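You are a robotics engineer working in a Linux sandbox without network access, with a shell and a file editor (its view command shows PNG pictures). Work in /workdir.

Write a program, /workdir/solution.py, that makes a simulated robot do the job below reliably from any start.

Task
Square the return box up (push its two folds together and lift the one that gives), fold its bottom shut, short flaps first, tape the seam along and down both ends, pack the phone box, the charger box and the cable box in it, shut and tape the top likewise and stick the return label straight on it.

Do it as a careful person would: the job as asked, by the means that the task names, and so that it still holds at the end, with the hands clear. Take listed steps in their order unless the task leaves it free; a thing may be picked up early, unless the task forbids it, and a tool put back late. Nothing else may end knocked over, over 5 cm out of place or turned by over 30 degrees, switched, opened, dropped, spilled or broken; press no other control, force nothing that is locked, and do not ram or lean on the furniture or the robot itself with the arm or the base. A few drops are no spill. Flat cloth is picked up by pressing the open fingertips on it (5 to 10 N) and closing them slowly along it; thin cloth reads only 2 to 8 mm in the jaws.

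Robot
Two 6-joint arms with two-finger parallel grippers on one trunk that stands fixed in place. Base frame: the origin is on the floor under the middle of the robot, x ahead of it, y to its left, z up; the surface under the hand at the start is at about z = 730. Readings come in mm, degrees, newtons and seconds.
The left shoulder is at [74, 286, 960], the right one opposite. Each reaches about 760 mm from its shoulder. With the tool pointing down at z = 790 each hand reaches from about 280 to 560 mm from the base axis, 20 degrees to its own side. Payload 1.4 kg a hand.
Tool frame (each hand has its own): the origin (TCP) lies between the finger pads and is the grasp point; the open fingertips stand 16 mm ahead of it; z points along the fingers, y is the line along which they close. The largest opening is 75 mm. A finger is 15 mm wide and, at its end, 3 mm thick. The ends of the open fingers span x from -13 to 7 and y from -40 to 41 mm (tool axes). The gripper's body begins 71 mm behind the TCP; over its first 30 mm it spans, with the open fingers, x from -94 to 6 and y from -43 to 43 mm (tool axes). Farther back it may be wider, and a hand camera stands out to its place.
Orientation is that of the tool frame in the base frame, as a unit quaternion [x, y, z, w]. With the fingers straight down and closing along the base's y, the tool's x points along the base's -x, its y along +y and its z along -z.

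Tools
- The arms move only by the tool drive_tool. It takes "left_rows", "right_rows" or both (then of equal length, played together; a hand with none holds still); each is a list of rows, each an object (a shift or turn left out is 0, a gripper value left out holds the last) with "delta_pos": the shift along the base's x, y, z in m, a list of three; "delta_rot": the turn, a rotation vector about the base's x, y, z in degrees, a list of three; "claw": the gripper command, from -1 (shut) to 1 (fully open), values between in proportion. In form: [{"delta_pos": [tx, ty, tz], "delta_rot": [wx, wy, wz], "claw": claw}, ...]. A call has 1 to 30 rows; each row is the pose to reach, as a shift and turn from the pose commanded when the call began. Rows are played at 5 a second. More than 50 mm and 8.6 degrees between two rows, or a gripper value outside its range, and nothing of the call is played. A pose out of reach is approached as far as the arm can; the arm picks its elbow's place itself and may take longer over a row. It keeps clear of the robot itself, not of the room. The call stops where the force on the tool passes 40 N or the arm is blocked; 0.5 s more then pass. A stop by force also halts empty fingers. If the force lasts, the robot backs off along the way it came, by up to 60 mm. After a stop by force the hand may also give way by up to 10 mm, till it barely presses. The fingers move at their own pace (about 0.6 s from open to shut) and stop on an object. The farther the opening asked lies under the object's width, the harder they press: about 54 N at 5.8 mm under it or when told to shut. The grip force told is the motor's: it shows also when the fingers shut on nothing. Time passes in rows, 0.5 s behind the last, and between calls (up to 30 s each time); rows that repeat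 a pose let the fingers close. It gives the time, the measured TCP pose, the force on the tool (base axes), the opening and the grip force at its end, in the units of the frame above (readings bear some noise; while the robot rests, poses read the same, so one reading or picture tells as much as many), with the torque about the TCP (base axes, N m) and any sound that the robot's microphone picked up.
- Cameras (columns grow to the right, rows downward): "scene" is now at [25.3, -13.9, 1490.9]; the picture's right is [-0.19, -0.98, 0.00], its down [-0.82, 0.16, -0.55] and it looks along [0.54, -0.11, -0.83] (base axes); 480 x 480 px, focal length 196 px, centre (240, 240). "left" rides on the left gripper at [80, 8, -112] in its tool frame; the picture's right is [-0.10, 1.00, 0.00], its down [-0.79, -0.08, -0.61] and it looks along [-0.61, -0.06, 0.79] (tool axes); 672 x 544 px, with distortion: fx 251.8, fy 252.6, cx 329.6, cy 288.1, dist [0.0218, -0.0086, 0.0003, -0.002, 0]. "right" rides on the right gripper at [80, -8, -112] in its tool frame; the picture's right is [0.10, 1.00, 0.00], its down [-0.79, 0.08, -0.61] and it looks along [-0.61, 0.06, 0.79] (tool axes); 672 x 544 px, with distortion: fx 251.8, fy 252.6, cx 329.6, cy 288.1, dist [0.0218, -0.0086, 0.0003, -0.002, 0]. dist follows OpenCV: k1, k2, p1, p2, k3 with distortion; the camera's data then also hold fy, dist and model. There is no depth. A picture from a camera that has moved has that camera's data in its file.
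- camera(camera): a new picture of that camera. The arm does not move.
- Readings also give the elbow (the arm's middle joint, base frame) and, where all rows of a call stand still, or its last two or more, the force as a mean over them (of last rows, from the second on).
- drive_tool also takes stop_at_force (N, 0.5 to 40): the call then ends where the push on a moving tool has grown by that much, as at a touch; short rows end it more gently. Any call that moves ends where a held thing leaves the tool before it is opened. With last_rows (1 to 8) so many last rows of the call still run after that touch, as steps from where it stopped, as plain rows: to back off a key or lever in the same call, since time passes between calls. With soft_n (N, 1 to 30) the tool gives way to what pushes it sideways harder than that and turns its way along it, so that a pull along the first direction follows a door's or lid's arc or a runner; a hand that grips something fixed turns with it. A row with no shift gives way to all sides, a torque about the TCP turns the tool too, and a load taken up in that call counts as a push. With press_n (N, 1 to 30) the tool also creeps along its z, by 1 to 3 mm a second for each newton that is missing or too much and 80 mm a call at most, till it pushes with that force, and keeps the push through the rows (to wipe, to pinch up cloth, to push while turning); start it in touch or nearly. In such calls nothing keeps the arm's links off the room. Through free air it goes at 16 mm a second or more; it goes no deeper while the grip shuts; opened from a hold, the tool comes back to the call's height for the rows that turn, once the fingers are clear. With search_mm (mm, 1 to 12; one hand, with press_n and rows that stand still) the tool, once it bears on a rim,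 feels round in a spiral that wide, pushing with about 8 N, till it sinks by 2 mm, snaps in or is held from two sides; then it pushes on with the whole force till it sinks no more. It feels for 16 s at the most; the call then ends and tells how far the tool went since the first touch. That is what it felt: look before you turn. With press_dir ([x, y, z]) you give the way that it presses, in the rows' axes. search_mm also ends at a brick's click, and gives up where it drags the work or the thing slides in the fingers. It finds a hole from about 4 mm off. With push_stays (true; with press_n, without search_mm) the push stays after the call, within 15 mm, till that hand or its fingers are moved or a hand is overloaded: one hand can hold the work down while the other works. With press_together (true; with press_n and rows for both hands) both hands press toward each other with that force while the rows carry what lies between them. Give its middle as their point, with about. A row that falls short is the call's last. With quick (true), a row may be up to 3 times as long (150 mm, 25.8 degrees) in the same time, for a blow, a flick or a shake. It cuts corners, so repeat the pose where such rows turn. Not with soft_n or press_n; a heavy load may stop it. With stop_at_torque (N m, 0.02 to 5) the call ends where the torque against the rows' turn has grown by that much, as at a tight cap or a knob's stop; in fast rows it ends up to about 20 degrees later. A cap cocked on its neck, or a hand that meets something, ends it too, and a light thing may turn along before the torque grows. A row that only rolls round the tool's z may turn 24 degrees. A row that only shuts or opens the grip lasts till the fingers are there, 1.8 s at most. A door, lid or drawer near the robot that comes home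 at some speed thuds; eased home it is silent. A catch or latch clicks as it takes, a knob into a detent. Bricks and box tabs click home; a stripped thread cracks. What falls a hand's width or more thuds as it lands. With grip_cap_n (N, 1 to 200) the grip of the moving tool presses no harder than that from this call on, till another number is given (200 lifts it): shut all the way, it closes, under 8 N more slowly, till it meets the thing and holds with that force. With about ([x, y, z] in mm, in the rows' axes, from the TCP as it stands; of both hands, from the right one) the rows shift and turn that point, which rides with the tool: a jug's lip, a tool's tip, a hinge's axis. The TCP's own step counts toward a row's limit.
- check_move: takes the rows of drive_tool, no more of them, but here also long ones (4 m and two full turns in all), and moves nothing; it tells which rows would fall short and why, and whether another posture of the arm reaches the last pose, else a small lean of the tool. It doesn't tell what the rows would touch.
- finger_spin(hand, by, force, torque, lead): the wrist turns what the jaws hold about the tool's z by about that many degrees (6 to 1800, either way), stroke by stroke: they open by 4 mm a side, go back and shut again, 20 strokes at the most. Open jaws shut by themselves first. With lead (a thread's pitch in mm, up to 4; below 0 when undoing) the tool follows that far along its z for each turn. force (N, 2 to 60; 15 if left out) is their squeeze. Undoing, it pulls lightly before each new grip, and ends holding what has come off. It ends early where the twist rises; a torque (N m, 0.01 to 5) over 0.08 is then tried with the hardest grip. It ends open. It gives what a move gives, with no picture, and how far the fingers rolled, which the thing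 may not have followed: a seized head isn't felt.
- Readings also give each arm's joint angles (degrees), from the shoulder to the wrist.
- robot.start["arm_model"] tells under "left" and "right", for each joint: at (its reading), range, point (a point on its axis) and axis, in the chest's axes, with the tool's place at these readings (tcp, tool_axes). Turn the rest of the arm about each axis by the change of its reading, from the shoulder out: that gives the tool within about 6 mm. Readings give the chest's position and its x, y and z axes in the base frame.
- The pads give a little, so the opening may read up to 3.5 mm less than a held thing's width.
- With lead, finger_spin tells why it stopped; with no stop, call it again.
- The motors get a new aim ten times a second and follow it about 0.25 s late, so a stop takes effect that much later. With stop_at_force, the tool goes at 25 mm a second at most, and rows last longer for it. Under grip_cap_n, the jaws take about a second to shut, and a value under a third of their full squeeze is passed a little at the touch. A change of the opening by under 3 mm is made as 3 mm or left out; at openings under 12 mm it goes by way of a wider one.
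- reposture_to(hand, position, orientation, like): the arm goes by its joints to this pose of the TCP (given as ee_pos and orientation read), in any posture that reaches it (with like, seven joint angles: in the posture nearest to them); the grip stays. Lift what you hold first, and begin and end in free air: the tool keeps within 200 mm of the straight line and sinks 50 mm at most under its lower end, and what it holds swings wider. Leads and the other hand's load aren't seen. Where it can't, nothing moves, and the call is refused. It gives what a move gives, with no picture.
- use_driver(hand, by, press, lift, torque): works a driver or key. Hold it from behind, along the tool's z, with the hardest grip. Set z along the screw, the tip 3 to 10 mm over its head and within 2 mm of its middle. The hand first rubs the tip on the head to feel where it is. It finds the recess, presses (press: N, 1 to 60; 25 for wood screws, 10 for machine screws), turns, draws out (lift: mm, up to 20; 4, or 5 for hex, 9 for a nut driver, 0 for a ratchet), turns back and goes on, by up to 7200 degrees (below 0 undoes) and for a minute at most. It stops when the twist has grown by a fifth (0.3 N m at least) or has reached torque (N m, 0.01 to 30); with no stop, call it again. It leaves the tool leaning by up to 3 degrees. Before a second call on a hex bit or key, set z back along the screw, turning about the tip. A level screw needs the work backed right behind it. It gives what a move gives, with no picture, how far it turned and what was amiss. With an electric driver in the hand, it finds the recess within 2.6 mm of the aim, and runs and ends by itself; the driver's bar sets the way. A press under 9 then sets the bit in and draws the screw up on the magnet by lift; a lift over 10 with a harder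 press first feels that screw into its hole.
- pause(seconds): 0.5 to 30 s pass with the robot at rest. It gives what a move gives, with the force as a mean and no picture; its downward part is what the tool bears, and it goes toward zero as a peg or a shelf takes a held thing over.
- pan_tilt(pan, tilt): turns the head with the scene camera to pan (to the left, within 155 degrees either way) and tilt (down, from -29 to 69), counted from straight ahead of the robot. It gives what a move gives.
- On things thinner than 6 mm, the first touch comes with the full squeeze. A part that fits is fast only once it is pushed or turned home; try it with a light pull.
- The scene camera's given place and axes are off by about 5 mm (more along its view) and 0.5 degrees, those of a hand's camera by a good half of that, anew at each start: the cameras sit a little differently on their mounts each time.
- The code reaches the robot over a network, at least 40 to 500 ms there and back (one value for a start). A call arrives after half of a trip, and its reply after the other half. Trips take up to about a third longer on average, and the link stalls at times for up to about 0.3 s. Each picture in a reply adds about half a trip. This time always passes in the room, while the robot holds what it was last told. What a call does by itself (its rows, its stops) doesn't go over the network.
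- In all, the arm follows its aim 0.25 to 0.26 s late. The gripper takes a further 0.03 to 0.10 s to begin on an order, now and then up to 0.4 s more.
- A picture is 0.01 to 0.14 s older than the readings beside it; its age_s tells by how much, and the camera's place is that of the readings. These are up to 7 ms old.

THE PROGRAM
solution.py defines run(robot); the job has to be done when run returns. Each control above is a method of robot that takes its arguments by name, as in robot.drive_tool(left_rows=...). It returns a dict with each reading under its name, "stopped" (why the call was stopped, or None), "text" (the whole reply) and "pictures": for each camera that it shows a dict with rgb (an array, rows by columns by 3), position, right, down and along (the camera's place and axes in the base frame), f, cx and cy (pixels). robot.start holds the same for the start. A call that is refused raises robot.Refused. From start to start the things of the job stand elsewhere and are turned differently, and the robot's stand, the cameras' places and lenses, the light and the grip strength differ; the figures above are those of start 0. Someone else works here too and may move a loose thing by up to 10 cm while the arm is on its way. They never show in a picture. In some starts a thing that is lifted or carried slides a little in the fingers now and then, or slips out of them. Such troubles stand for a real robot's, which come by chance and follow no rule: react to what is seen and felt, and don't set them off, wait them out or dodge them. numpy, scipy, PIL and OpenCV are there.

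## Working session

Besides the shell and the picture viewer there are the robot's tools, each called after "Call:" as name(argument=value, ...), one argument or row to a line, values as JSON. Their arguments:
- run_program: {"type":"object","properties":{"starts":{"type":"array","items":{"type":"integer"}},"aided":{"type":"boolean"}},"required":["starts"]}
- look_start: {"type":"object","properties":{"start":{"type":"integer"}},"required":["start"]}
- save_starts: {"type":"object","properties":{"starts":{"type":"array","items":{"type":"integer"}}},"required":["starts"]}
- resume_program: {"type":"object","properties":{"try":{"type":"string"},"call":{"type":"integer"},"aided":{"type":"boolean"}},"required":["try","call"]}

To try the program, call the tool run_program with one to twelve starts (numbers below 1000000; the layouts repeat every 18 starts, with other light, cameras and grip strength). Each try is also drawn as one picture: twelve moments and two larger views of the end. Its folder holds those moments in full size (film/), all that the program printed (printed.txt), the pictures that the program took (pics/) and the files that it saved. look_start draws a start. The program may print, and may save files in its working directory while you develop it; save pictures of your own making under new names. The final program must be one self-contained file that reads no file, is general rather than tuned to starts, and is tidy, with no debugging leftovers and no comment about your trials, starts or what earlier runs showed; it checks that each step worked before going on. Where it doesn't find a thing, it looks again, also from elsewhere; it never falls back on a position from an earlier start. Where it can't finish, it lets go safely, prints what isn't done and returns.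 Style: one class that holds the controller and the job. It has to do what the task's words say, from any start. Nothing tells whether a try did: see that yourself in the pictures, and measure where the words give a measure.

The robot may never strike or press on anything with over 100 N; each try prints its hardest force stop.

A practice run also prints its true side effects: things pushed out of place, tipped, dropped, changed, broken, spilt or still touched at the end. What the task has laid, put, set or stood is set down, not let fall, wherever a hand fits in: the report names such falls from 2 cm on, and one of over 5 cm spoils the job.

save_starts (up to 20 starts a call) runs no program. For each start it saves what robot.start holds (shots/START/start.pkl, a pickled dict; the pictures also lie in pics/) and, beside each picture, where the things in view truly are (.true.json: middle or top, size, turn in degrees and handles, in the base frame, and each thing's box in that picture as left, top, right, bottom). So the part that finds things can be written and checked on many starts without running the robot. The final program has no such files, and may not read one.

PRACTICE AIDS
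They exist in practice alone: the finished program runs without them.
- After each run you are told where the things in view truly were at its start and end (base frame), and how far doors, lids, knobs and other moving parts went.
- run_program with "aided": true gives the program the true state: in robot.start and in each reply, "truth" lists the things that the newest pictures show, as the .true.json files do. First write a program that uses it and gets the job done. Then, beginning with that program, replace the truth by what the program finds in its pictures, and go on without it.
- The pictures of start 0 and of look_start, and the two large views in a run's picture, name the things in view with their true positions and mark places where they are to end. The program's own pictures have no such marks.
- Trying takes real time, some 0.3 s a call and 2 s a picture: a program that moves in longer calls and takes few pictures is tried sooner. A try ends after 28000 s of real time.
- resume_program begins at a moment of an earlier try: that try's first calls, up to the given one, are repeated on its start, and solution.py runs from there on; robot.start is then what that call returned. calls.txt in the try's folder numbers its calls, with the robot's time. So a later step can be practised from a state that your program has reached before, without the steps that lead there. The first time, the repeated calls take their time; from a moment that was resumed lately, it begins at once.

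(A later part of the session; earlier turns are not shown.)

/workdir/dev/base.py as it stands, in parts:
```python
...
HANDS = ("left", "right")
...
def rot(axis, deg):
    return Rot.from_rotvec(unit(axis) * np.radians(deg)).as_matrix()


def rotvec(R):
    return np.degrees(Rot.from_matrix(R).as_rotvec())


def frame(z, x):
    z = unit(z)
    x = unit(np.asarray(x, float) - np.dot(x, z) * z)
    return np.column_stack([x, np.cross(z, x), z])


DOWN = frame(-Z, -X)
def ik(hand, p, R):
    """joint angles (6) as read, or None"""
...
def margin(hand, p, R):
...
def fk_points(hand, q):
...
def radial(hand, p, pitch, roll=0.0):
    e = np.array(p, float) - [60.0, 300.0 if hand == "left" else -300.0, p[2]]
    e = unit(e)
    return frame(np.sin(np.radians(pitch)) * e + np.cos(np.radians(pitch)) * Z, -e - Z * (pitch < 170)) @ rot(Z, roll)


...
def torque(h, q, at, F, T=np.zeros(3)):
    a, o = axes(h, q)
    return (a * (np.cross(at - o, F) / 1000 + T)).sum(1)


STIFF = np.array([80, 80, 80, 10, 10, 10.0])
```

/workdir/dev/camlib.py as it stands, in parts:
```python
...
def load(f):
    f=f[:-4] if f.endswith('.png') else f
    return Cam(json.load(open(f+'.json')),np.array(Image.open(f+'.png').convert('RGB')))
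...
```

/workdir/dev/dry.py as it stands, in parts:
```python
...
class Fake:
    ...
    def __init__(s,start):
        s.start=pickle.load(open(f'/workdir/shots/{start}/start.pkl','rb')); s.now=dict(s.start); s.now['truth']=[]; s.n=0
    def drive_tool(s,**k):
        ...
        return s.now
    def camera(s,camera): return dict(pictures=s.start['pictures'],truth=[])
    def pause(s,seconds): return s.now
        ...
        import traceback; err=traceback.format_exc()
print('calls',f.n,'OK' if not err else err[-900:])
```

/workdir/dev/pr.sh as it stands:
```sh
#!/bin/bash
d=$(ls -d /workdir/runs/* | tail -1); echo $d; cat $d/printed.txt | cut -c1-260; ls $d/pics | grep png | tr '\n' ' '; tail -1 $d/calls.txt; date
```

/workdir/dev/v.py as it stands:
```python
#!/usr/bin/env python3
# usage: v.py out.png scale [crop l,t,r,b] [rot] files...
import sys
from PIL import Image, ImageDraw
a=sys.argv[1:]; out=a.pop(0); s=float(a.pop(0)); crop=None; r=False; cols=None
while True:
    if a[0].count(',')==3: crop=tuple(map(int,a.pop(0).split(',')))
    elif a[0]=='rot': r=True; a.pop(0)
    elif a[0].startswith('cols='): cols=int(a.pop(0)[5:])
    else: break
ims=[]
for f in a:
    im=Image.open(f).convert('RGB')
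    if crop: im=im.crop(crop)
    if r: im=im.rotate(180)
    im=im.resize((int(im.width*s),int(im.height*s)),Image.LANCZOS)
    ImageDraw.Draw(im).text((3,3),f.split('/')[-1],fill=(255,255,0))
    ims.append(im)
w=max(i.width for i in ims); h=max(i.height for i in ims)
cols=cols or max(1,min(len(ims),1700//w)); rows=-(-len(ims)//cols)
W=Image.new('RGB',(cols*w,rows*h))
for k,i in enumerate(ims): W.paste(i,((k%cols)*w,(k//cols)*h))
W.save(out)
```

View /workdir/tmp/a.png

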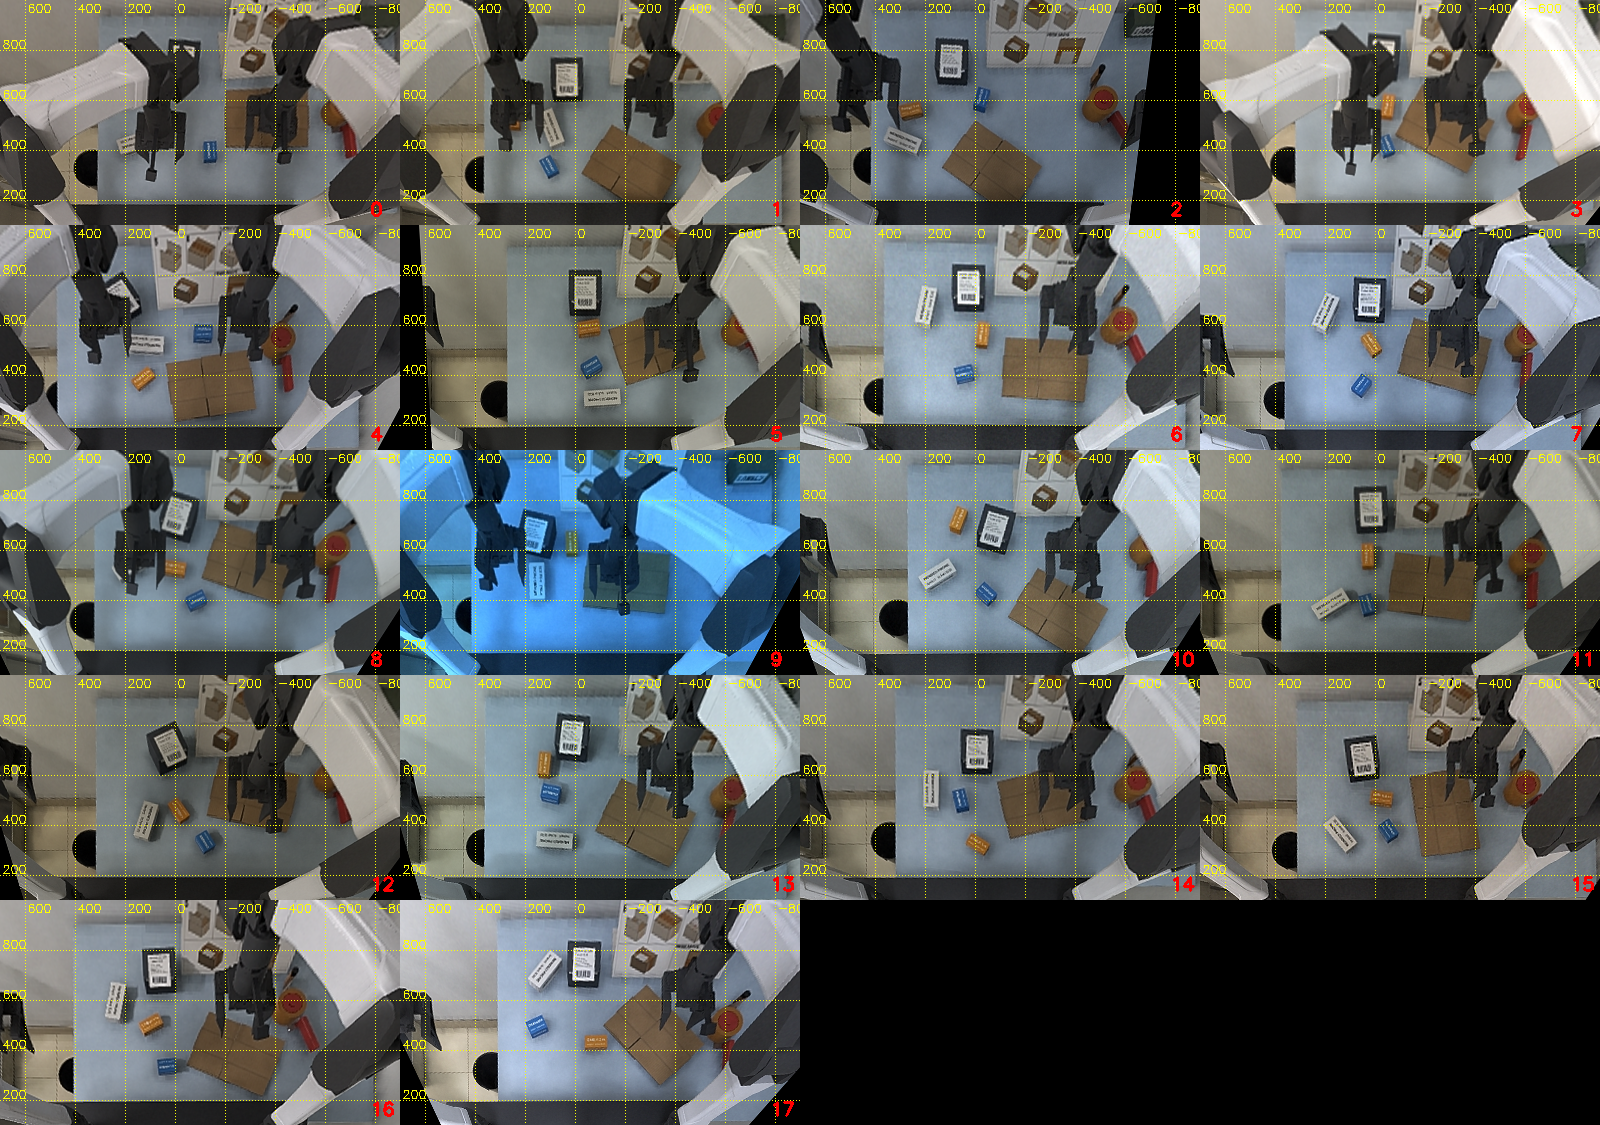

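```bash
cd /workdir/dev; cat > ctl2.py <<'E'

import pickle
OFFS = {7: {"left": [-0.86, 0.79, -2.13, 2.96, -1.07, -1.13], "right": [-0.38, -0.22, -0.5, 0.79, -0.41, -0.2]},
        6: {"left": [0.98, 1.17, -1.16, 1.09, 2.32, 0.89], "right": [-0.71, 1.89, -2.24, 3.15, 0.55, 0.77]}}
TIP = np.array([-3.0, 0, 16])


def fk(h, q):
    return fk_points(h, q)[4:]


def blend(a, b, t):
    return a[0] + (b[0] - a[0]) * t, Rot.from_rotvec(np.radians(rotvec(b[1] @ a[1].T)) * t).as_matrix() @ a[1]


def at(p, R, point=TIP):
    return np.asarray(p, float) - R @ point, R


def dirn(az, el=0.0):
    az, el = np.radians([az, el])
    return np.array([np.cos(az) * np.cos(el), np.sin(az) * np.cos(el), np.sin(el)])


class Ctl:
    def __init__(self, robot, start=7, resume=None):
        self.robot = robot
        self.now = robot.start
        self.off = {h: np.array(OFFS[start][h]) for h in HANDS}
        self.T = {}
        self.log = []
        self.mem = {}
        self.calls = 0
        self.bias = {h: np.zeros(6) for h in HANDS}
        self.loads = {h: [] for h in HANDS}
        self.had = {h: [] for h in HANDS}
        self.marks = {}
        if resume:
            self.__dict__.update(pickle.load(open("/workdir/runs/%s/marks.pkl" % resume[0], "rb"))[resume[1]])
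        else:
            self.cmd = {h: (self.read(h)[0], DOWN) for h in HANDS}
            self.aim = {h: self.pose(h) for h in HANDS}
            self.note(robot.start)

    def mark(self, name):
        import copy
        self.marks[name] = copy.deepcopy({k: getattr(self, k) for k in ("now", "T", "mem", "calls", "bias", "loads", "had", "cmd", "aim")})
        print("MARK", name, "call", self.calls)

    def dump(self):
        pickle.dump(self.log, open("log.pkl", "wb"))
        pickle.dump(self.marks, open("marks.pkl", "wb"))

    def defl(self, h, q, p, R, loads):
        return np.degrees(sum((torque(h, q, p + R @ a, np.asarray(F, float)) for a, F in loads), np.zeros(6)) / STIFF)

    def settle(self, h, n=2, gain=1.0):
        for _ in range(n):
            self.bias[h] = self.bias[h] + gain * (ik(h, *self.aim[h]) - ik(h, *self.pose(h)))
            self.play({h: [self.aim[h] + (None,)] * 2})

    def note(self, r):
        for t in r.get("truth", []):
            self.T[t["name"].replace("return box ", "")] = t

    def read(self, h):
        return np.array(self.now[h + "_ee_pos"], float), Rot.from_quat(self.now[h + "_orientation"]).as_matrix()

    def pose(self, h):
        return fk(h, ik(h, *self.read(h)) + self.off[h])

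    def force(self, h):
        return np.array(self.now[h + "_contact_force"], float)

    def felt(self, h, point=TIP):
        """force on the point, from the joints' give"""
        q = ik(h, *self.read(h)); p, R = self.read(h)
        dq = np.radians(q - ik(h, *self.cmd[h]))
        J = np.array([torque(h, q, p + R @ point, e) for e in np.eye(3)]).T
        w = 1 / np.array([.5, .7, .7, .07, .07, .07])
        return np.linalg.lstsq(J * w[:, None], dq * STIFF * w, rcond=None)[0]

    def play(self, paths, **kw):
        n = max(len(v) for v in paths.values())
        paths = {h: v + [v[-1]] * (n - len(v)) for h, v in paths.items()}
        conv = {}
        for h, v in paths.items():
            conv[h] = []
            for k, row in enumerate(v):
                p, R, c = row[:3]
                q = ik(h, p, R)
                if q is None or margin(h, p, R) < -1:
                    raise RuntimeError("out of reach %s %s %s" % (h, p, q))
                t = min(1.0, (k + 1) / min(n, 4))
                d = self.defl(h, q, p, R, row[3]) if len(row) > 3 else t * self.defl(h, q, p, R, self.loads[h]) + (1 - t) * self.defl(h, q, p, R, self.had[h])
                conv[h].append(fk(h, q - self.off[h] + self.bias[h] - d) + (c,))
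            if len(v[-1]) > 3:
                self.loads[h] = v[-1][3]
            self.had[h] = list(self.loads[h])
        fine = {h: [] for h in conv}
        for k in range(n):
            prev = {h: v[k - 1] if k else self.cmd[h] for h, v in conv.items()}
            m = int(max(max(np.linalg.norm(v[k][0] - prev[h][0]) / 48, np.linalg.norm(rotvec(v[k][1] @ prev[h][1].T)) / 8.3) for h, v in conv.items())) + 1
            for h, v in conv.items():
                fine[h] += [blend(prev[h], v[k], (j + 1) / m) + (v[k][2],) for j in range(m)]
        for i in range(0, len(fine[h]), 30):
            args = {}
            for h, v in fine.items():
                p0, R0 = self.cmd[h]
                rows = []
                for p, R, c in v[i:i + 30]:
                    row = {"delta_pos": ((p - p0) / 1000).tolist(), "delta_rot": rotvec(R @ R0.T).tolist()}
                    if c is not None:
                        row["claw"] = float(c)
                    rows.append(row)
                args[h + "_rows"] = rows
            self.now = self.robot.drive_tool(**args, **kw)
            self.calls += 1
            for h, v in fine.items():
                self.cmd[h] = v[i:i + 30][-1][:2]
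            self.log.append(({h: ik(h, *self.cmd[h]) for h in HANDS}, {k: v for k, v in self.now.items() if k not in ("pictures", "truth")}))
            extra = [l for l in self.now["text"].split("\n") if l.split(":")[0] not in self.now]
            if extra:
                print("TEXT", extra)
            for k in self.now:
                if "sound" in k or "heard" in k:
                    print(k, self.now[k])
            if self.now["stopped"]:
                print("STOPPED", self.now["stopped"])
                for h in paths:
                    self.cmd[h] = self.read(h)
                    self.aim[h] = self.pose(h)
                return False
        for h in paths:
            self.aim[h] = paths[h][-1][:2]
        return True

    def line(self, start, p, R=None, claw=None, step=40.0, turn=7.0, n=1, about=np.zeros(3)):
        p0, R0 = start[:2]
        p = np.asarray(p, float)
        R = R0 if R is None else R
        w = rotvec(R @ R0.T)
        n = max(n, int(np.ceil(max(np.linalg.norm(p - p0) / step, np.linalg.norm(w) / turn))))
        a0, a1 = p0 + R0 @ about, p + R @ about
        out = []
        for k in range(1, n + 1):
            Rk = Rot.from_rotvec(np.radians(w) * k / n).as_matrix() @ R0
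            out.append((a0 + (a1 - a0) * k / n - Rk @ about, Rk, claw))
        return out

    def arc(self, h, start, p, R, claw=None, step=42.0):
        q0, q1 = ik(h, *start[:2]), ik(h, p, R)
        if q1 is None:
            raise RuntimeError("out of reach %s %s" % (h, p))
        n = 1
        while True:
            P = [fk(h, q0 + (q1 - q0) * k / n) for k in range(n + 1)]
            if all(np.linalg.norm(a[0] - b[0]) < step and np.linalg.norm(rotvec(a[1] @ b[1].T)) < 7.5 for a, b in zip(P, P[1:])):
                return [x + (claw,) for x in P[1:]]
            n += 1

    def go(self, h, p, R=None, claw=None, step=40.0, turn=7.0, n=1, about=np.zeros(3), **kw):
        return self.play({h: self.line(self.aim[h], p, R, claw, step, turn, n, about)}, **kw)

    def by(self, h, d, **kw):
        return self.go(h, self.aim[h][0] + d, **kw)

    def both(self, L, R, claw=None, step=40.0, turn=7.0, n=1, about=np.zeros(3), **kw):
        n = max(len(self.line(self.aim[h], *t, step=step, turn=turn, n=n)) for h, t in zip(HANDS, (L, R)))
        return self.play({h: self.line(self.aim[h], *t, claw, step, turn, n, about) for h, t in zip(HANDS, (L, R))}, **kw)

    def swing(self, h, p, R, claw=None, step=42.0):
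        return self.play({h: self.arc(h, self.aim[h], np.asarray(p, float), R, claw, step)})

    def grip(self, h, claw, n=4, **kw):
        return self.play({h: [self.aim[h] + (claw,)] * n}, **kw)

    def show(self, tag, hands=HANDS, point=TIP):
        for h in hands:
            p, R = self.pose(h)
            a = self.aim[h]
            print(tag, h[0], (p + R @ point).round(0), "err", (p + R @ point - a[0] - a[1] @ point).round(0), "F", self.felt(h, point).round(1), "w", self.now[h + "_gripper_width"])

    def look_pose(self, h, cam, target, up=Z, off=20):
        R = frame(np.array(target, float) - cam, -np.asarray(up, float)) @ rot(Y, off)
        return np.array(cam, float) - R @ [80, 8 if h == "left" else -8, -112], R

    def snap(self, name):
        r = self.robot.camera(camera=name)
        self.calls += 1
        self.note(r)
        return r

    def state(self, tag="", cam="scene"):
        old, self.T = self.T, {}
        self.snap(cam)
        g = lambda n: "%s" % int(self.T[n]["now"]) if n in self.T else "?"
        b = self.T.get("inside", {})
        f = self.T.get("return box", {})
        print(tag, "#%d" % self.calls, "in", b.get("top"), b.get("yaw"), "front", f.get("centre"), f.get("yaw"), f.get("tilt"), "walls", g("left wall"), g("back wall"), g("right wall"),
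              "bot lrfb", *[g(s + " bottom flap") for s in ("left", "right", "front", "back")], "top", *[g(s + " top flap") for s in ("left", "right", "front", "back")])
        self.T = {**old, **self.T}

    def park(self, h):
        s = 1 if h == "left" else -1
        p = np.array([300, 380 * s, 1000.0])
        self.swing(h, p, radial(h, p, 170))

    def best(self, h, p, z, xs):
        """the roll with the most room"""
        return max((frame(z, x) for x in xs), key=lambda R: margin(h, *at(p, R)))


def run(robot):
    c = Ctl(robot, START, RESUME)
    try:
        go(c, robot)
    finally:
        c.dump()
E
cat > e4.py <<'E'

START, RESUME = 7, None

def carry(c, h, name, to, yaw):
    t = c.T[name]
    p = np.array(t["centre"]); p[2] = 752
    R = c.best(h, p, -Z, [dirn(t["yaw"]), -dirn(t["yaw"])])
    c.swing(h, p + 90 * Z, R, 1)
    c.go(h, p, step=25)
    c.grip(h, -1, 6, grip_cap_n=15); c.show(name, [h])
    c.go(h, p + 50 * Z)
    q = np.array([*to, 753])
    R2 = c.best(h, q, -Z, [dirn(yaw), -dirn(yaw)])
    c.swing(h, q + 50 * Z, R2)
    c.go(h, q, step=15)
    c.grip(h, 1)
    c.go(h, q + 100 * Z)

def flat(c):
    t = c.T["return box"]
    u = dirn(t["yaw"])
    m = np.array(t["centre"]) + 70 * u; m[2] = 730
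    return m, u

def go(c, robot):
    c.park("right")
    carry(c, "left", "charger box", (330, 260), 0)
    carry(c, "left", "cable box", (450, 260), 0)
    c.state("cleared")
    m, u = flat(c)
    R = radial("right", m, 170)
    c.swing("right", *at(m + 60 * Z, R), -1)
    c.go("right", *at(m + 12 * Z, R), step=15)
    c.loads["right"] = [(TIP, 4 * Z)]
    c.grip("right", None); c.show("press", ["right"])
    goal = np.array([400, -50, 730.0])
    c.go("right", *at(goal + 12 * Z, R), step=15); c.show("dragged", ["right"])
    c.loads["right"] = []
    c.by("right", 80 * Z)
    c.state("dragged")
    m, u = flat(c)
    P = lambda m, u, z: [at(m + s * 110 * u + z * Z, radial(h, m + s * 110 * u, 170)) for h, s in zip(HANDS, (-1, 1))]
    a, b = P(m, u, 60)
    c.play({"left": c.arc("left", c.aim["left"], *a, -1), "right": c.arc("right", c.aim["right"], *b, -1)})
    c.both(*P(m, u, 12), step=15)
    c.loads = {h: [(TIP, 4 * Z)] for h in HANDS}
    c.both(*P(m, u, 11), n=4); c.show("press")
    c.both(*P(goal, -Y, 11), step=8); c.show("turned")
    c.loads = {h: [] for h in HANDS}
    c.both(*P(goal, -Y, 70))
    c.state("turned")
    c.mark("flat")
    square(c)

def square(c):
    m, u = flat(c)
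    RL = frame(-Z * np.cos(.45) + u * np.sin(.45), -X)
    RR = frame(-Z * np.cos(.6) - u * np.sin(.6), -X)
    A, B = m - 165 * u, m + 25 * u + 4 * Z
    c.both(at(A - 20 * u + 60 * Z, RL), at(m + 185 * u + 60 * Z, RR), -1)
    c.both(at(A - 20 * u + 2 * Z, RL), at(m + 185 * u + 4 * Z, RR), step=15); c.show("down")
    c.both(at(A - 2 * u + 2 * Z, RL), at(m + 167 * u + 5 * Z, RR), step=5); c.show("touch")
    c.loads = {"left": [(TIP, -4 * u)], "right": [(TIP, 4 * u)]}
    c.both(c.aim["left"], c.aim["right"], n=4); c.show("push")
    c.state("push"); c.snap("right")
    for a, r in ((10, 140), (25, 138), (45, 130), (70, 120), (90, 115), (110, 115)):
        if a > 30:
            c.loads = {"left": [(TIP, -2 * u)], "right": [(TIP, 2 * u)]}
        c.both(c.aim["left"], at(B + r * (u * np.cos(np.radians(a)) + Z * np.sin(np.radians(a))), RR), step=8); c.show("a%d" % a)
        c.state("a%d" % a)
    c.mark("over")
    c.loads = {h: [] for h in HANDS}
    c.by("right", 120 * u, step=10)
    c.state("let go")
    robot_pause(c, 10)
    c.state("later")

def robot_pause(c, s):
    c.now = c.robot.pause(seconds=s); c.calls += 1
E
cat > mk <<'E'
#!/bin/bash
cd /workdir/dev; cat base.py ctl2.py "$@" > ../solution.py; python3 dry.py 7
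E
chmod +x mk
python3 - <<'E'
import re
s=open('/workdir/dev/dry.py').read()
s=s.replace("s.now['truth']=[]; s.n=0","s.now['truth']=[]; s.n=0; import json; s.start['truth']=json.load(open(f'/workdir/shots/{start}/pics/000_scene.true.json'))")
open('/workdir/dev/dry.py','w').write(s)
E
./mk e4.py
```

```text
calls 0 Traceback (most recent call last):
  File "/workdir/dev/dry.py", line 27, in <module>
    try: runpy.run_path('/workdir/solution.py')['run'](f); err=None
         ~~~~~~~~~~~~~~~~~~~~~~~~~~~~~~~~~~~~~~~~~~~~~^^^
  File "/workdir/solution.py", line 320, in run
    c = Ctl(robot, START, RESUME)
  File "/workdir/solution.py", line 148, in __init__
    self.note(robot.start)
    ~~~~~~~~~^^^^^^^^^^^^^
  File "/workdir/solution.py", line 169, in note
    self.T[t["name"].replace("return box ", "")] = t
           ~^^^^^^^^
TypeError: string indices must be integers, not 'str'
```

```bash
cd /workdir/dev; python3 -c "
import json
d=json.load(open('/workdir/shots/7/pics/000_scene.true.json')); print(d.keys())"; sed -i "s/000_scene.true.json'))/000_scene.true.json'))['things']/" dry.py; ./mk e4.py
```

```text
dict_keys(['time_s', 'things'])
calls 9 ):
  File "/workdir/dev/dry.py", line 27, in <module>
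    try: runpy.run_path('/workdir/solution.py')['run'](f); err=None
         ~~~~~~~~~~~~~~~~~~~~~~~~~~~~~~~~~~~~~~~~~~~~~^^^
  File "/workdir/solution.py", line 322, in run
    go(c, robot)
    ~~^^^^^^^^^^
  File "/workdir/solution.py", line 352, in go
    carry(c, "left", "cable box", (450, 260), 0)
    ~~~~~^^^^^^^^^^^^^^^^^^^^^^^^^^^^^^^^^^^^^^^
  File "/workdir/solution.py", line 332, in carry
    c.swing(h, p + 90 * Z, R, 1)
    ~~~~~~~^^^^^^^^^^^^^^^^^^^^^
  File "/workdir/solution.py", line 278, in swing
    return self.play({h: self.arc(h, self.aim[h], np.asarray(p, float), R, claw, step)})
                         ~~~~~~~~^^^^^^^^^^^^^^^^^^^^^^^^^^^^^^^^^^^^^^^^^^^^^^^^^^^^^
  File "/workdir/solution.py", line 259, in arc
    raise RuntimeError("out of reach %s %s" % (h, p))
RuntimeError: out of reach left [525.  16. 842.]
```

```bash
cd /workdir/dev; python3 - <<'E'
s=open('e4.py').read()
s=s.replace('R = c.best(h, p, -Z, [dirn(t["yaw"]), -dirn(t["yaw"])])','tilt = 0 if name == "charger box" else 22\n    R = max((frame(-Z, s * dirn(t["yaw"])) @ rot(Y, k * tilt) for s in (1, -1) for k in (1, -1)), key=lambda R: margin(h, p + 60 * Z, R))')
s=s.replace('c.swing(h, p + 90 * Z, R, 1)','c.swing(h, p + 60 * Z, R, 1)')
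s=s.replace('R2 = c.best(h, q, -Z, [dirn(yaw), -dirn(yaw)])','R2 = max((rot(Z, yaw - t["yaw"] + k) @ R for k in (0, 180)), key=lambda R: margin(h, q + 50 * Z, R))')
open('e4.py','w').write(s)
s=open('dry.py').read()
s=s.replace("def camera(s,camera): return dict(pictures=s.start['pictures'],truth=[])","def camera(s,camera): return dict(pictures=s.start['pictures'],truth=[dict(name='return box',centre=[400,20,732],yaw=-90)] if s.n>20 else [])")
s=s.replace("err[-900:]","err[-700:]")
open('dry.py','w').write(s)
E
./mk e4.py
```

```text
calls 13 ~~^^^^^^^^^^
  File "/workdir/solution.py", line 353, in go
    carry(c, "left", "cable box", (450, 260), 0)
    ~~~~~^^^^^^^^^^^^^^^^^^^^^^^^^^^^^^^^^^^^^^^
  File "/workdir/solution.py", line 339, in carry
    c.swing(h, q + 50 * Z, R2)
    ~~~~~~~^^^^^^^^^^^^^^^^^^^
  File "/workdir/solution.py", line 278, in swing
    return self.play({h: self.arc(h, self.aim[h], np.asarray(p, float), R, claw, step)})
           ~~~~~~~~~^^^^^^^^^^^^^^^^^^^^^^^^^^^^^^^^^^^^^^^^^^^^^^^^^^^^^^^^^^^^^^^^^^^^
  File "/workdir/solution.py", line 198, in play
    raise RuntimeError("out of reach %s %s %s" % (h, p, q))
RuntimeError: out of reach left [453.22 254.61 800.17] [ 6.42 72.19 38.68 89.76 89.36 -0.91]
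```

```bash
cd /workdir/dev; python3 - <<'E'
s=open('e4.py').read()
s=s.replace('for k in (0, 180)), key','for k in (0, 90, 180, 270)), key')
open('e4.py','w').write(s)
E
./mk e4.py
```

```text
calls 39 OK
```

Call:
run_program(
  starts=[7],
  aided=true,
)

```text
start 7: the program ran to its end; ended at 102 s after 53 calls; force stops 0; side effects: wc carton right is still touched; wc carton left is still touched; picture: runs/011_start7/film.png
truly, at the start (base frame, mm): return box middle [505.0, -211.0, 732.0], turned -106.0 degrees; phone box middle [645.0, 193.0, 745.0], turned 156.0 degrees; return box inside top [467.0, -199.0, 803.0], turned -106.0 degrees; charger box middle [359.0, 53.0, 747.0], turned -37.0 degrees; cable box middle [525.0, 16.0, 743.0], turned -146.0 degrees; return label middle [647.0, 22.0, 805.0], turned -92.0 degrees; return box front bottom flap middle [427.0, -188.0, 732.0], turned to 0.0 degrees (shut 90.0, open 0.0); return box left bottom flap middle [438.0, -165.0, 738.0], turned to 0.0 degrees (shut 90.0, open 0.0); return box back bottom flap middle [388.0, -322.0, 741.0], turned to 0.0 degrees (shut 90.0, open 0.0); return box left wall middle [512.0, -187.0, 738.0], turned to 2.0 degrees (shut 90.0, open 0.0); return box back wall middle [466.0, -345.0, 741.0], turned to 178.0 degrees (shut 90.0, open 0.0); return box left top flap middle [587.0, -209.0, 738.0], turned to 0.0 degrees (shut 90.0, open 0.0); return box front top flap middle [583.0, -234.0, 732.0], turned to 0.0 degrees (shut 90.0, open 0.0); return box back top flap middle [544.0, -368.0, 741.0], turned to 0.0 degrees (shut 90.0, open 0.0); label feeder middle [673.0, 21.0, 767.0], turned -92.0 degrees
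truly, at the end (base frame, mm): return box middle [422.0, 54.0, 762.0], turned -97.0 degrees; phone box middle [645.0, 193.0, 745.0], turned 156.0 degrees; return box inside top [385.0, 81.0, 830.0], turned -97.0 degrees; charger box middle [330.0, 258.0, 747.0], turned 0.0 degrees; cable box middle [451.0, 260.0, 743.0], turned 90.0 degrees; return label middle [647.0, 22.0, 805.0], turned -92.0 degrees; return box left wall middle [425.0, 80.0, 760.0], turned to 2.4 degrees (shut 90.0, open 0.0); return box right wall middle [404.0, -101.0, 816.0], turned to 2.4 degrees (shut 90.0, open 0.0); return box left bottom flap middle [348.0, 89.0, 760.0], turned to 0.0 degrees (shut 90.0, open 0.0); return box back wall middle [407.0, -75.0, 814.0], turned to 177.6 degrees (shut 90.0, open 0.0); return box right bottom flap middle [327.0, -92.0, 815.0], turned to 0.0 degrees (shut 90.0, open 0.0); return box left top flap middle [502.0, 71.0, 761.0], turned to 0.0 degrees (shut 90.0, open 0.0); return box front bottom flap middle [342.0, 63.0, 761.0], turned to 0.1 degrees (shut 90.0, open 0.0); return box back bottom flap middle [326.0, -66.0, 814.0], turned to 0.0 degrees (shut 90.0, open 0.0); return box back top flap middle [488.0, -84.0, 815.0], turned to 0.0 degrees (shut 90.0, open 0.0); return box front top flap middle [503.0, 45.0, 762.0], turned to 0.0 degrees (shut 90.0, open 0.0)
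truly, parts that move: return box front bottom flap turns from 90 (shut) to 0 (open) degrees: 0 at the start, 0 to 0.1 on the way, 0.1 at the end; return box left bottom flap turns from 90 (shut) to 0 (open) degrees: 0 at the start, 0 to 0 on the way, 0 at the end; return box back bottom flap turns from 90 (shut) to 0 (open) degrees: 0 at the start, 0 to 0 on the way, 0 at the end; return box left wall turns from 90 (shut) to 0 (open) degrees: 2 at the start, 2 to 2.4 on the way, 2.4 at the end; return box back wall turns from 90 (shut) to 0 (open) degrees: 178 at the start, 177.6 to 178 on the way, 177.6 at the end; return box left top flap turns from 90 (shut) to 0 (open) degrees: 0 at the start, 0 to 0 on the way, 0 at the end; return box front top flap turns from 90 (shut) to 0 (open) degrees: 0 at the start, 0 to 0 on the way, 0 at the end; return box back top flap turns from 90 (shut) to 0 (open) degrees: 0 at the start, 0 to 0 on the way, 0 at the end
97. -161.  746.] err [-3. -1.  5.] F [-0.7 -0.5  7.4] w 0.0
turned #31 in [370.0, 23.0, 803.0] -95.0 front [410.0, 20.0, 732.0] -95.0 0 walls 2 178 ? bot lrfb 0 ? 0 0 top 0 ? 0 0
MARK flat call 31
down l [421. 135. 736.] err [1. 0. 4.] F [-0.3  1.3  1.2] w 0.0
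down r [ 389. -234.  736.] err [ 1. -0.  2.] F [ 0.  -0.5  0.7] w 0.0
touch l [418. 117. 734.] err [0. 1. 2.] F [-0.3  1.1  0.6] w 0.0
touch r [ 391. -220.  735.] err [ 2. -4. -0.] F [ 0.1 -1.1  1.3] w 0.0
push l [420. 115. 735.] err [ 1. -2.  3.] F [0.3 4.3 0.3] w 0.0
push r [ 388. -214.  736.] err [-1.  2.  1.] F [-0.2 -3.2  0.1] w 0.0
push #36 in [370.0, 23.0, 803.0] -95.0 front [409.0, 19.0, 732.0] -95.0 0 walls 2 178 ? bot lrfb 0 ? 0 0 top 0 ? 0 0
a10 l [420. 115. 734.] err [ 1. -2.  2.] F [0.3 4.3 0.3] w 0.0
a10 r [ 389. -213.  756.] err [-0. -1. -2.] F [-0.3 -3.8  0.2] w 0.0
a10 #39 in [370.0, 27.0, 809.0] -95.0 front [409.0, 20.0, 738.0] -95.0 4 walls 2 178 2 bot lrfb 0 0 0 0 top 0 ? 0 0
a25 l [419. 116. 735.] err [ 1. -1.  3.] F [0.3 4.5 0.5] w 0.0
a25 r [ 392. -207.  789.] err [ 2. -8. -3.] F [-0.1 -5.8  0.9] w 0.0
a25 #41 in [371.0, 36.0, 818.0] -94.0 front [410.0, 22.0, 747.0] -94.0 9 walls 2 178 2 bot lrfb 0 0 0 0 top 0 ? 0 0
a45 l [420. 122. 734.] err [1. 5. 2.] F [-0.   4.1  1.8] w 0.0
a45 r [ 397. -195.  816.] err [  3. -29. -10.] F [-0.  -9.1  1.8] w 0.0
a45 #43 in [375.0, 50.0, 825.0] -94.0 front [414.0, 29.0, 755.0] -94.0 14 walls 2 178 2 bot lrfb 0 0 0 0 top 0 ? 0 0
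a70 l [421. 131. 734.] err [ 2. 14.  2.] F [0.1 6.2 3.5] w 0.0
a70 r [ 407. -179.  830.] err [  9. -64. -17.] F [ -0.2 -17.2   4.8] w 0.0
a70 #45 in [384.0, 63.0, 828.0] -93.0 front [422.0, 40.0, 759.0] -93.0 17 walls 2 178 2 bot lrfb 0 0 0 0 top 0 ? 0 0
a90 l [421. 143. 734.] err [ 3. 27.  2.] F [-0.   9.2  5.6] w 0.0
a90 r [ 417. -166.  829.] err [ 15. -91. -20.] F [  0.5 -22.4   6.9] w 0.0
a90 #47 in [387.0, 74.0, 828.0] -92.0 front [426.0, 53.0, 759.0] -92.0 17 walls 2 177 2 bot lrfb 0 0 0 0 top 0 ? 0 0
a110 l [422. 164. 734.] err [ 3. 48.  2.] F [-0.1 13.6  8.4] w 0.0
a110 r [ 419. -147.  813.] err [  14. -112.  -29.] F [  0.8 -25.    6.5] w 0.0
a110 #49 in [388.0, 92.0, 824.0] -92.0 front [427.0, 74.0, 754.0] -92.0 14 walls 2 177 2 bot lrfb 0 0 0 0 top 0 ? 0 0
MARK over call 49
let go #51 in [385.0, 81.0, 829.0] -97.0 front [422.0, 54.0, 762.0] -97.0 18 walls 2 177 2 bot lrfb 0 0 0 0 top 0 ? 0 0
later #53 in [385.0, 81.0, 830.0] -97.0 front [422.0, 54.0, 762.0] -97.0 18 walls 2 177 2 bot lrfb 0 0 0 0 top 0 ? 0 0
```

```bash
cd /workdir; ls runs/011_start7/film runs/011_start7/pics | tr '\n' ' '; head -30 runs/011_start7/printed.txt | cut -c1-170; python3 dev/v.py tmp/a.png 1 cols=3 runs/011_start7/film/0[6-9]* runs/011_start7/film/1* ; python3 dev/v.py tmp/b.png 1.5 rot runs/011_start7/pics/037_right.png
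```

```text
runs/011_start7/film: 00_0s.png 01_11s.png 02_28s.png 03_42s.png 04_48s.png 05_59s.png 06_66s.png 07_76s.png 08_80s.png 09_85s.png 10_102s.png 11_102s.png  runs/011_start7/pics: 000_left.json 000_left.png 000_right.json 000_right.png 000_scene.json 000_scene.png 026_scene.json 026_scene.png 034_scene.json 034_scene.png 042_scene.json 042_scene.png 048_scene.json 048_scene.png 049_right.json 049_right.png 051_scene.json 051_scene.png 053_scene.json 053_scene.png 055_scene.json 055_scene.png 057_scene.json 057_scene.png 059_scene.json 059_scene.png 061_scene.json 061_scene.png 063_scene.json 063_scene.png 066_scene.json 066_scene.png charger box l [362.  51. 736.] err [ 1. -0.  0.] F [0.1 0.4 0.4] w 49.2
cable box l [528.  18. 738.] err [0. 0. 2.] F [ 1.3 -0.7 -0.3] w 45.3
cleared #19 in [467.0, -199.0, 803.0] -106.0 front [505.0, -211.0, 732.0] -106.0 0 walls 2 178 ? bot lrfb 0 ? 0 0 top 0 ? 0 0
press r [ 486. -279.  746.] err [-0. -1.  4.] F [-0.5  0.2  6. ] w 0.0
dragged r [409. -62. 747.] err [  9. -12.   5.] F [ 0.8 -1.8  6.3] w 0.0
dragged #25 in [411.0, 9.0, 803.0] -121.0 front [445.0, -12.0, 732.0] -121.0 0 walls 2 178 ? bot lrfb 0 ? 0 0 top 0 ? 0 0
press l [466.  22. 745.] err [ 1. -0.  4.] F [-0.1  0.5  5.4] w 0.0
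press r [ 354. -165.  746.] err [2. 2. 5.] F [-0.7 -0.1  7.9] w 0.0
turned l [413.  54. 745.] err [13. -6.  4.] F [0.7 0.1 4.7] w 0.0
turned r [ 397. -161.  746.] err [-3. -1.  5.] F [-0.7 -0.5  7.4] w 0.0
turned #31 in [370.0, 23.0, 803.0] -95.0 front [410.0, 20.0, 732.0] -95.0 0 walls 2 178 ? bot lrfb 0 ? 0 0 top 0 ? 0 0
MARK flat call 31
down l [421. 135. 736.] err [1. 0. 4.] F [-0.3  1.3  1.2] w 0.0
down r [ 389. -234.  736.] err [ 1. -0.  2.] F [ 0.  -0.5  0.7] w 0.0
touch l [418. 117. 734.] err [0. 1. 2.] F [-0.3  1.1  0.6] w 0.0
touch r [ 391. -220.  735.] err [ 2. -4. -0.] F [ 0.1 -1.1  1.3] w 0.0
push l [420. 115. 735.] err [ 1. -2.  3.] F [0.3 4.3 0.3] w 0.0
push r [ 388. -214.  736.] err [-1.  2.  1.] F [-0.2 -3.2  0.1] w 0.0
push #36 in [370.0, 23.0, 803.0] -95.0 front [409.0, 19.0, 732.0] -95.0 0 walls 2 178 ? bot lrfb 0 ? 0 0 top 0 ? 0 0
a10 l [420. 115. 734.] err [ 1. -2.  2.] F [0.3 4.3 0.3] w 0.0
a10 r [ 389. -213.  756.] err [-0. -1. -2.] F [-0.3 -3.8  0.2] w 0.0
a10 #39 in [370.0, 27.0, 809.0] -95.0 front [409.0, 20.0, 738.0] -95.0 4 walls 2 178 2 bot lrfb 0 0 0 0 top 0 ? 0 0
a25 l [419. 116. 735.] err [ 1. -1.  3.] F [0.3 4.5 0.5] w 0.0
a25 r [ 392. -207.  789.] err [ 2. -8. -3.] F [-0.1 -5.8  0.9] w 0.0
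a25 #41 in [371.0, 36.0, 818.0] -94.0 front [410.0, 22.0, 747.0] -94.0 9 walls 2 178 2 bot lrfb 0 0 0 0 top 0 ? 0 0
a45 l [420. 122. 734.] err [1. 5. 2.] F [-0.   4.1  1.8] w 0.0
a45 r [ 397. -195.  816.] err [  3. -29. -10.] F [-0.  -9.1  1.8] w 0.0
a45 #43 in [375.0, 50.0, 825.0] -94.0 front [414.0, 29.0, 755.0] -94.0 14 walls 2 178 2 bot lrfb 0 0 0 0 top 0 ? 0 0
a70 l [421. 131. 734.] err [ 2. 14.  2.] F [0.1 6.2 3.5] w 0.0
a70 r [ 407. -179.  830.] err [  9. -64. -17.] F [ -0.2 -17.2   4.8] w 0.0Traceback (most recent call last):
  File "/workdir/dev/v.py", line 13, in <module>
    im=Image.open(f).convert('RGB')
       ~~~~~~~~~~^^^
    fp = builtins.open(filename, "rb")
FileNotFoundError: [Errno 2] No such file or directory: 'runs/011_start7/pics/037_right.png'
```

View /workdir/tmp/a.png

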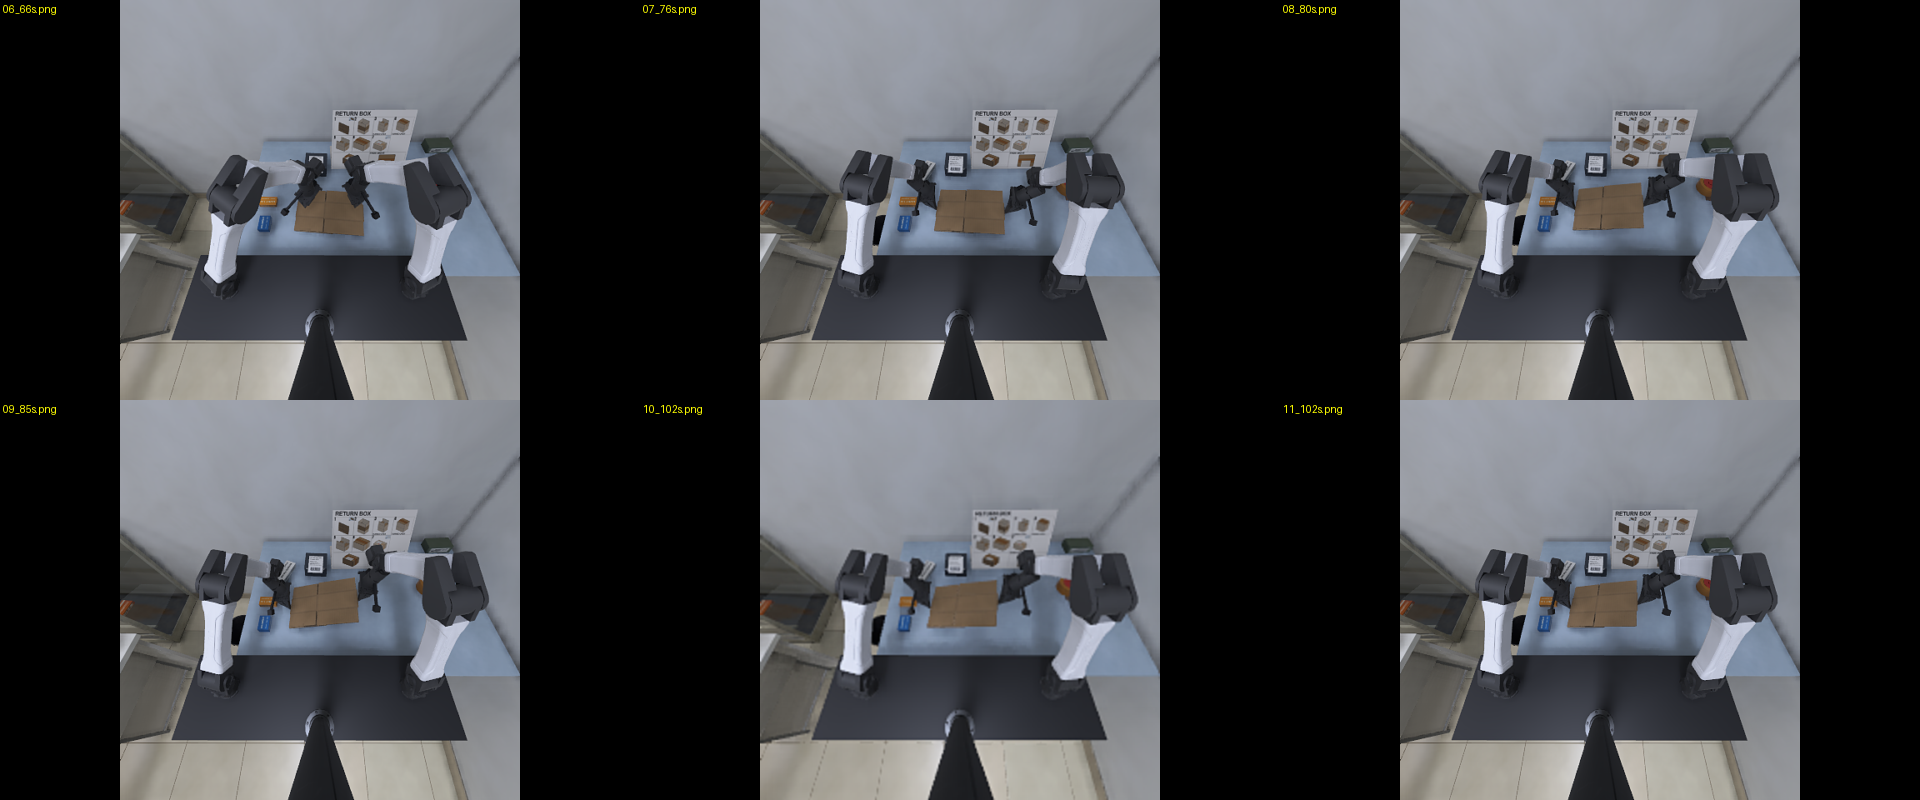

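View /workdir/tmp/b.png

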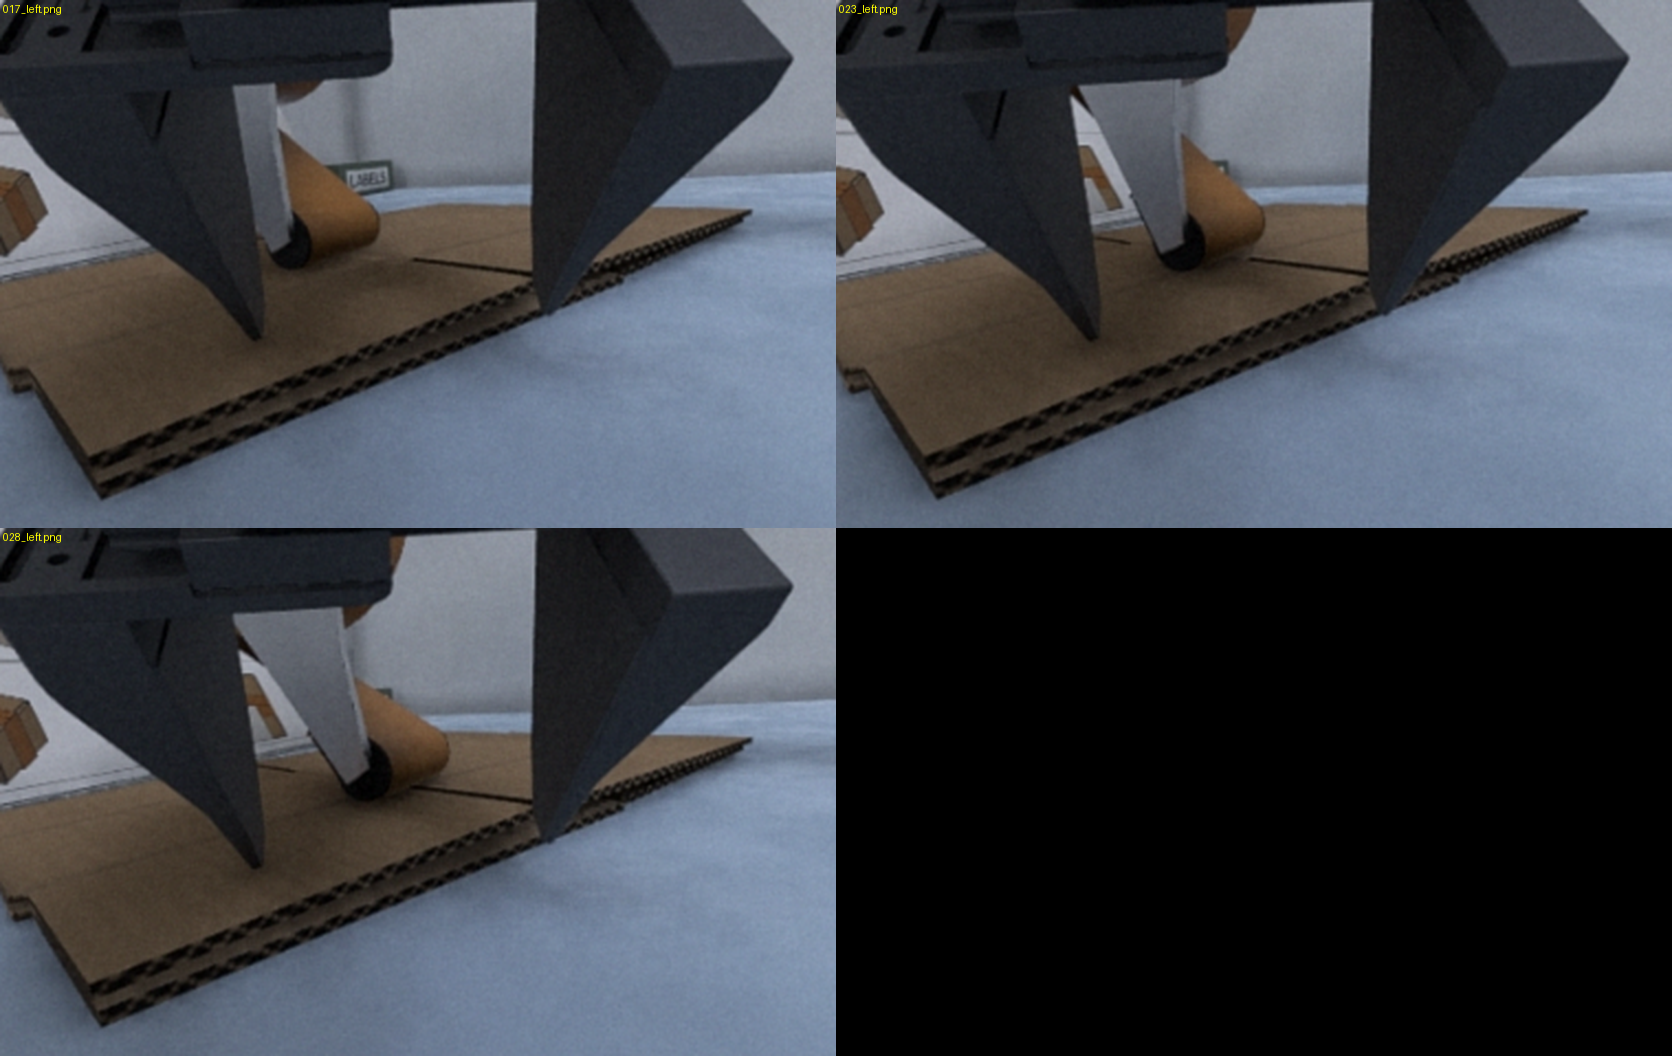

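```bash
cd /workdir; head -45 runs/011_start7/calls.txt | cut -c1-110; python3 dev/v.py tmp/b.png 2 100,100,572,400 rot runs/011_start7/pics/049_right.png
```

```text
1 1.7 s drive_tool
2 5.0 s drive_tool
3 6.4 s drive_tool
4 10.0 s drive_tool
5 11.2 s drive_tool
6 13.2 s drive_tool
7 14.8 s drive_tool
8 16.6 s drive_tool
9 17.9 s drive_tool
10 22.7 s drive_tool
11 24.1 s drive_tool
12 28.1 s drive_tool
13 29.2 s drive_tool
14 36.1 s drive_tool
15 37.5 s drive_tool
16 39.1 s drive_tool
17 40.8 s drive_tool
18 42.2 s drive_tool
19 42.5 s camera
20 45.0 s drive_tool
21 46.5 s drive_tool
22 48.1 s drive_tool
23 52.3 s drive_tool
24 53.5 s drive_tool
25 53.7 s camera
26 59.0 s drive_tool
27 60.5 s drive_tool
28 62.1 s drive_tool
29 64.9 s drive_tool
30 66.0 s drive_tool
31 66.3 s camera
32 68.6 s drive_tool
33 70.2 s drive_tool
34 71.7 s drive_tool
35 73.3 s drive_tool
36 73.6 s camera
37 74.0 s camera
38 75.5 s drive_tool
39 75.8 s camera
40 77.7 s drive_tool
41 77.9 s camera
42 80.0 s drive_tool
43 80.3 s camera
44 82.6 s drive_tool
45 82.8 s camera
```

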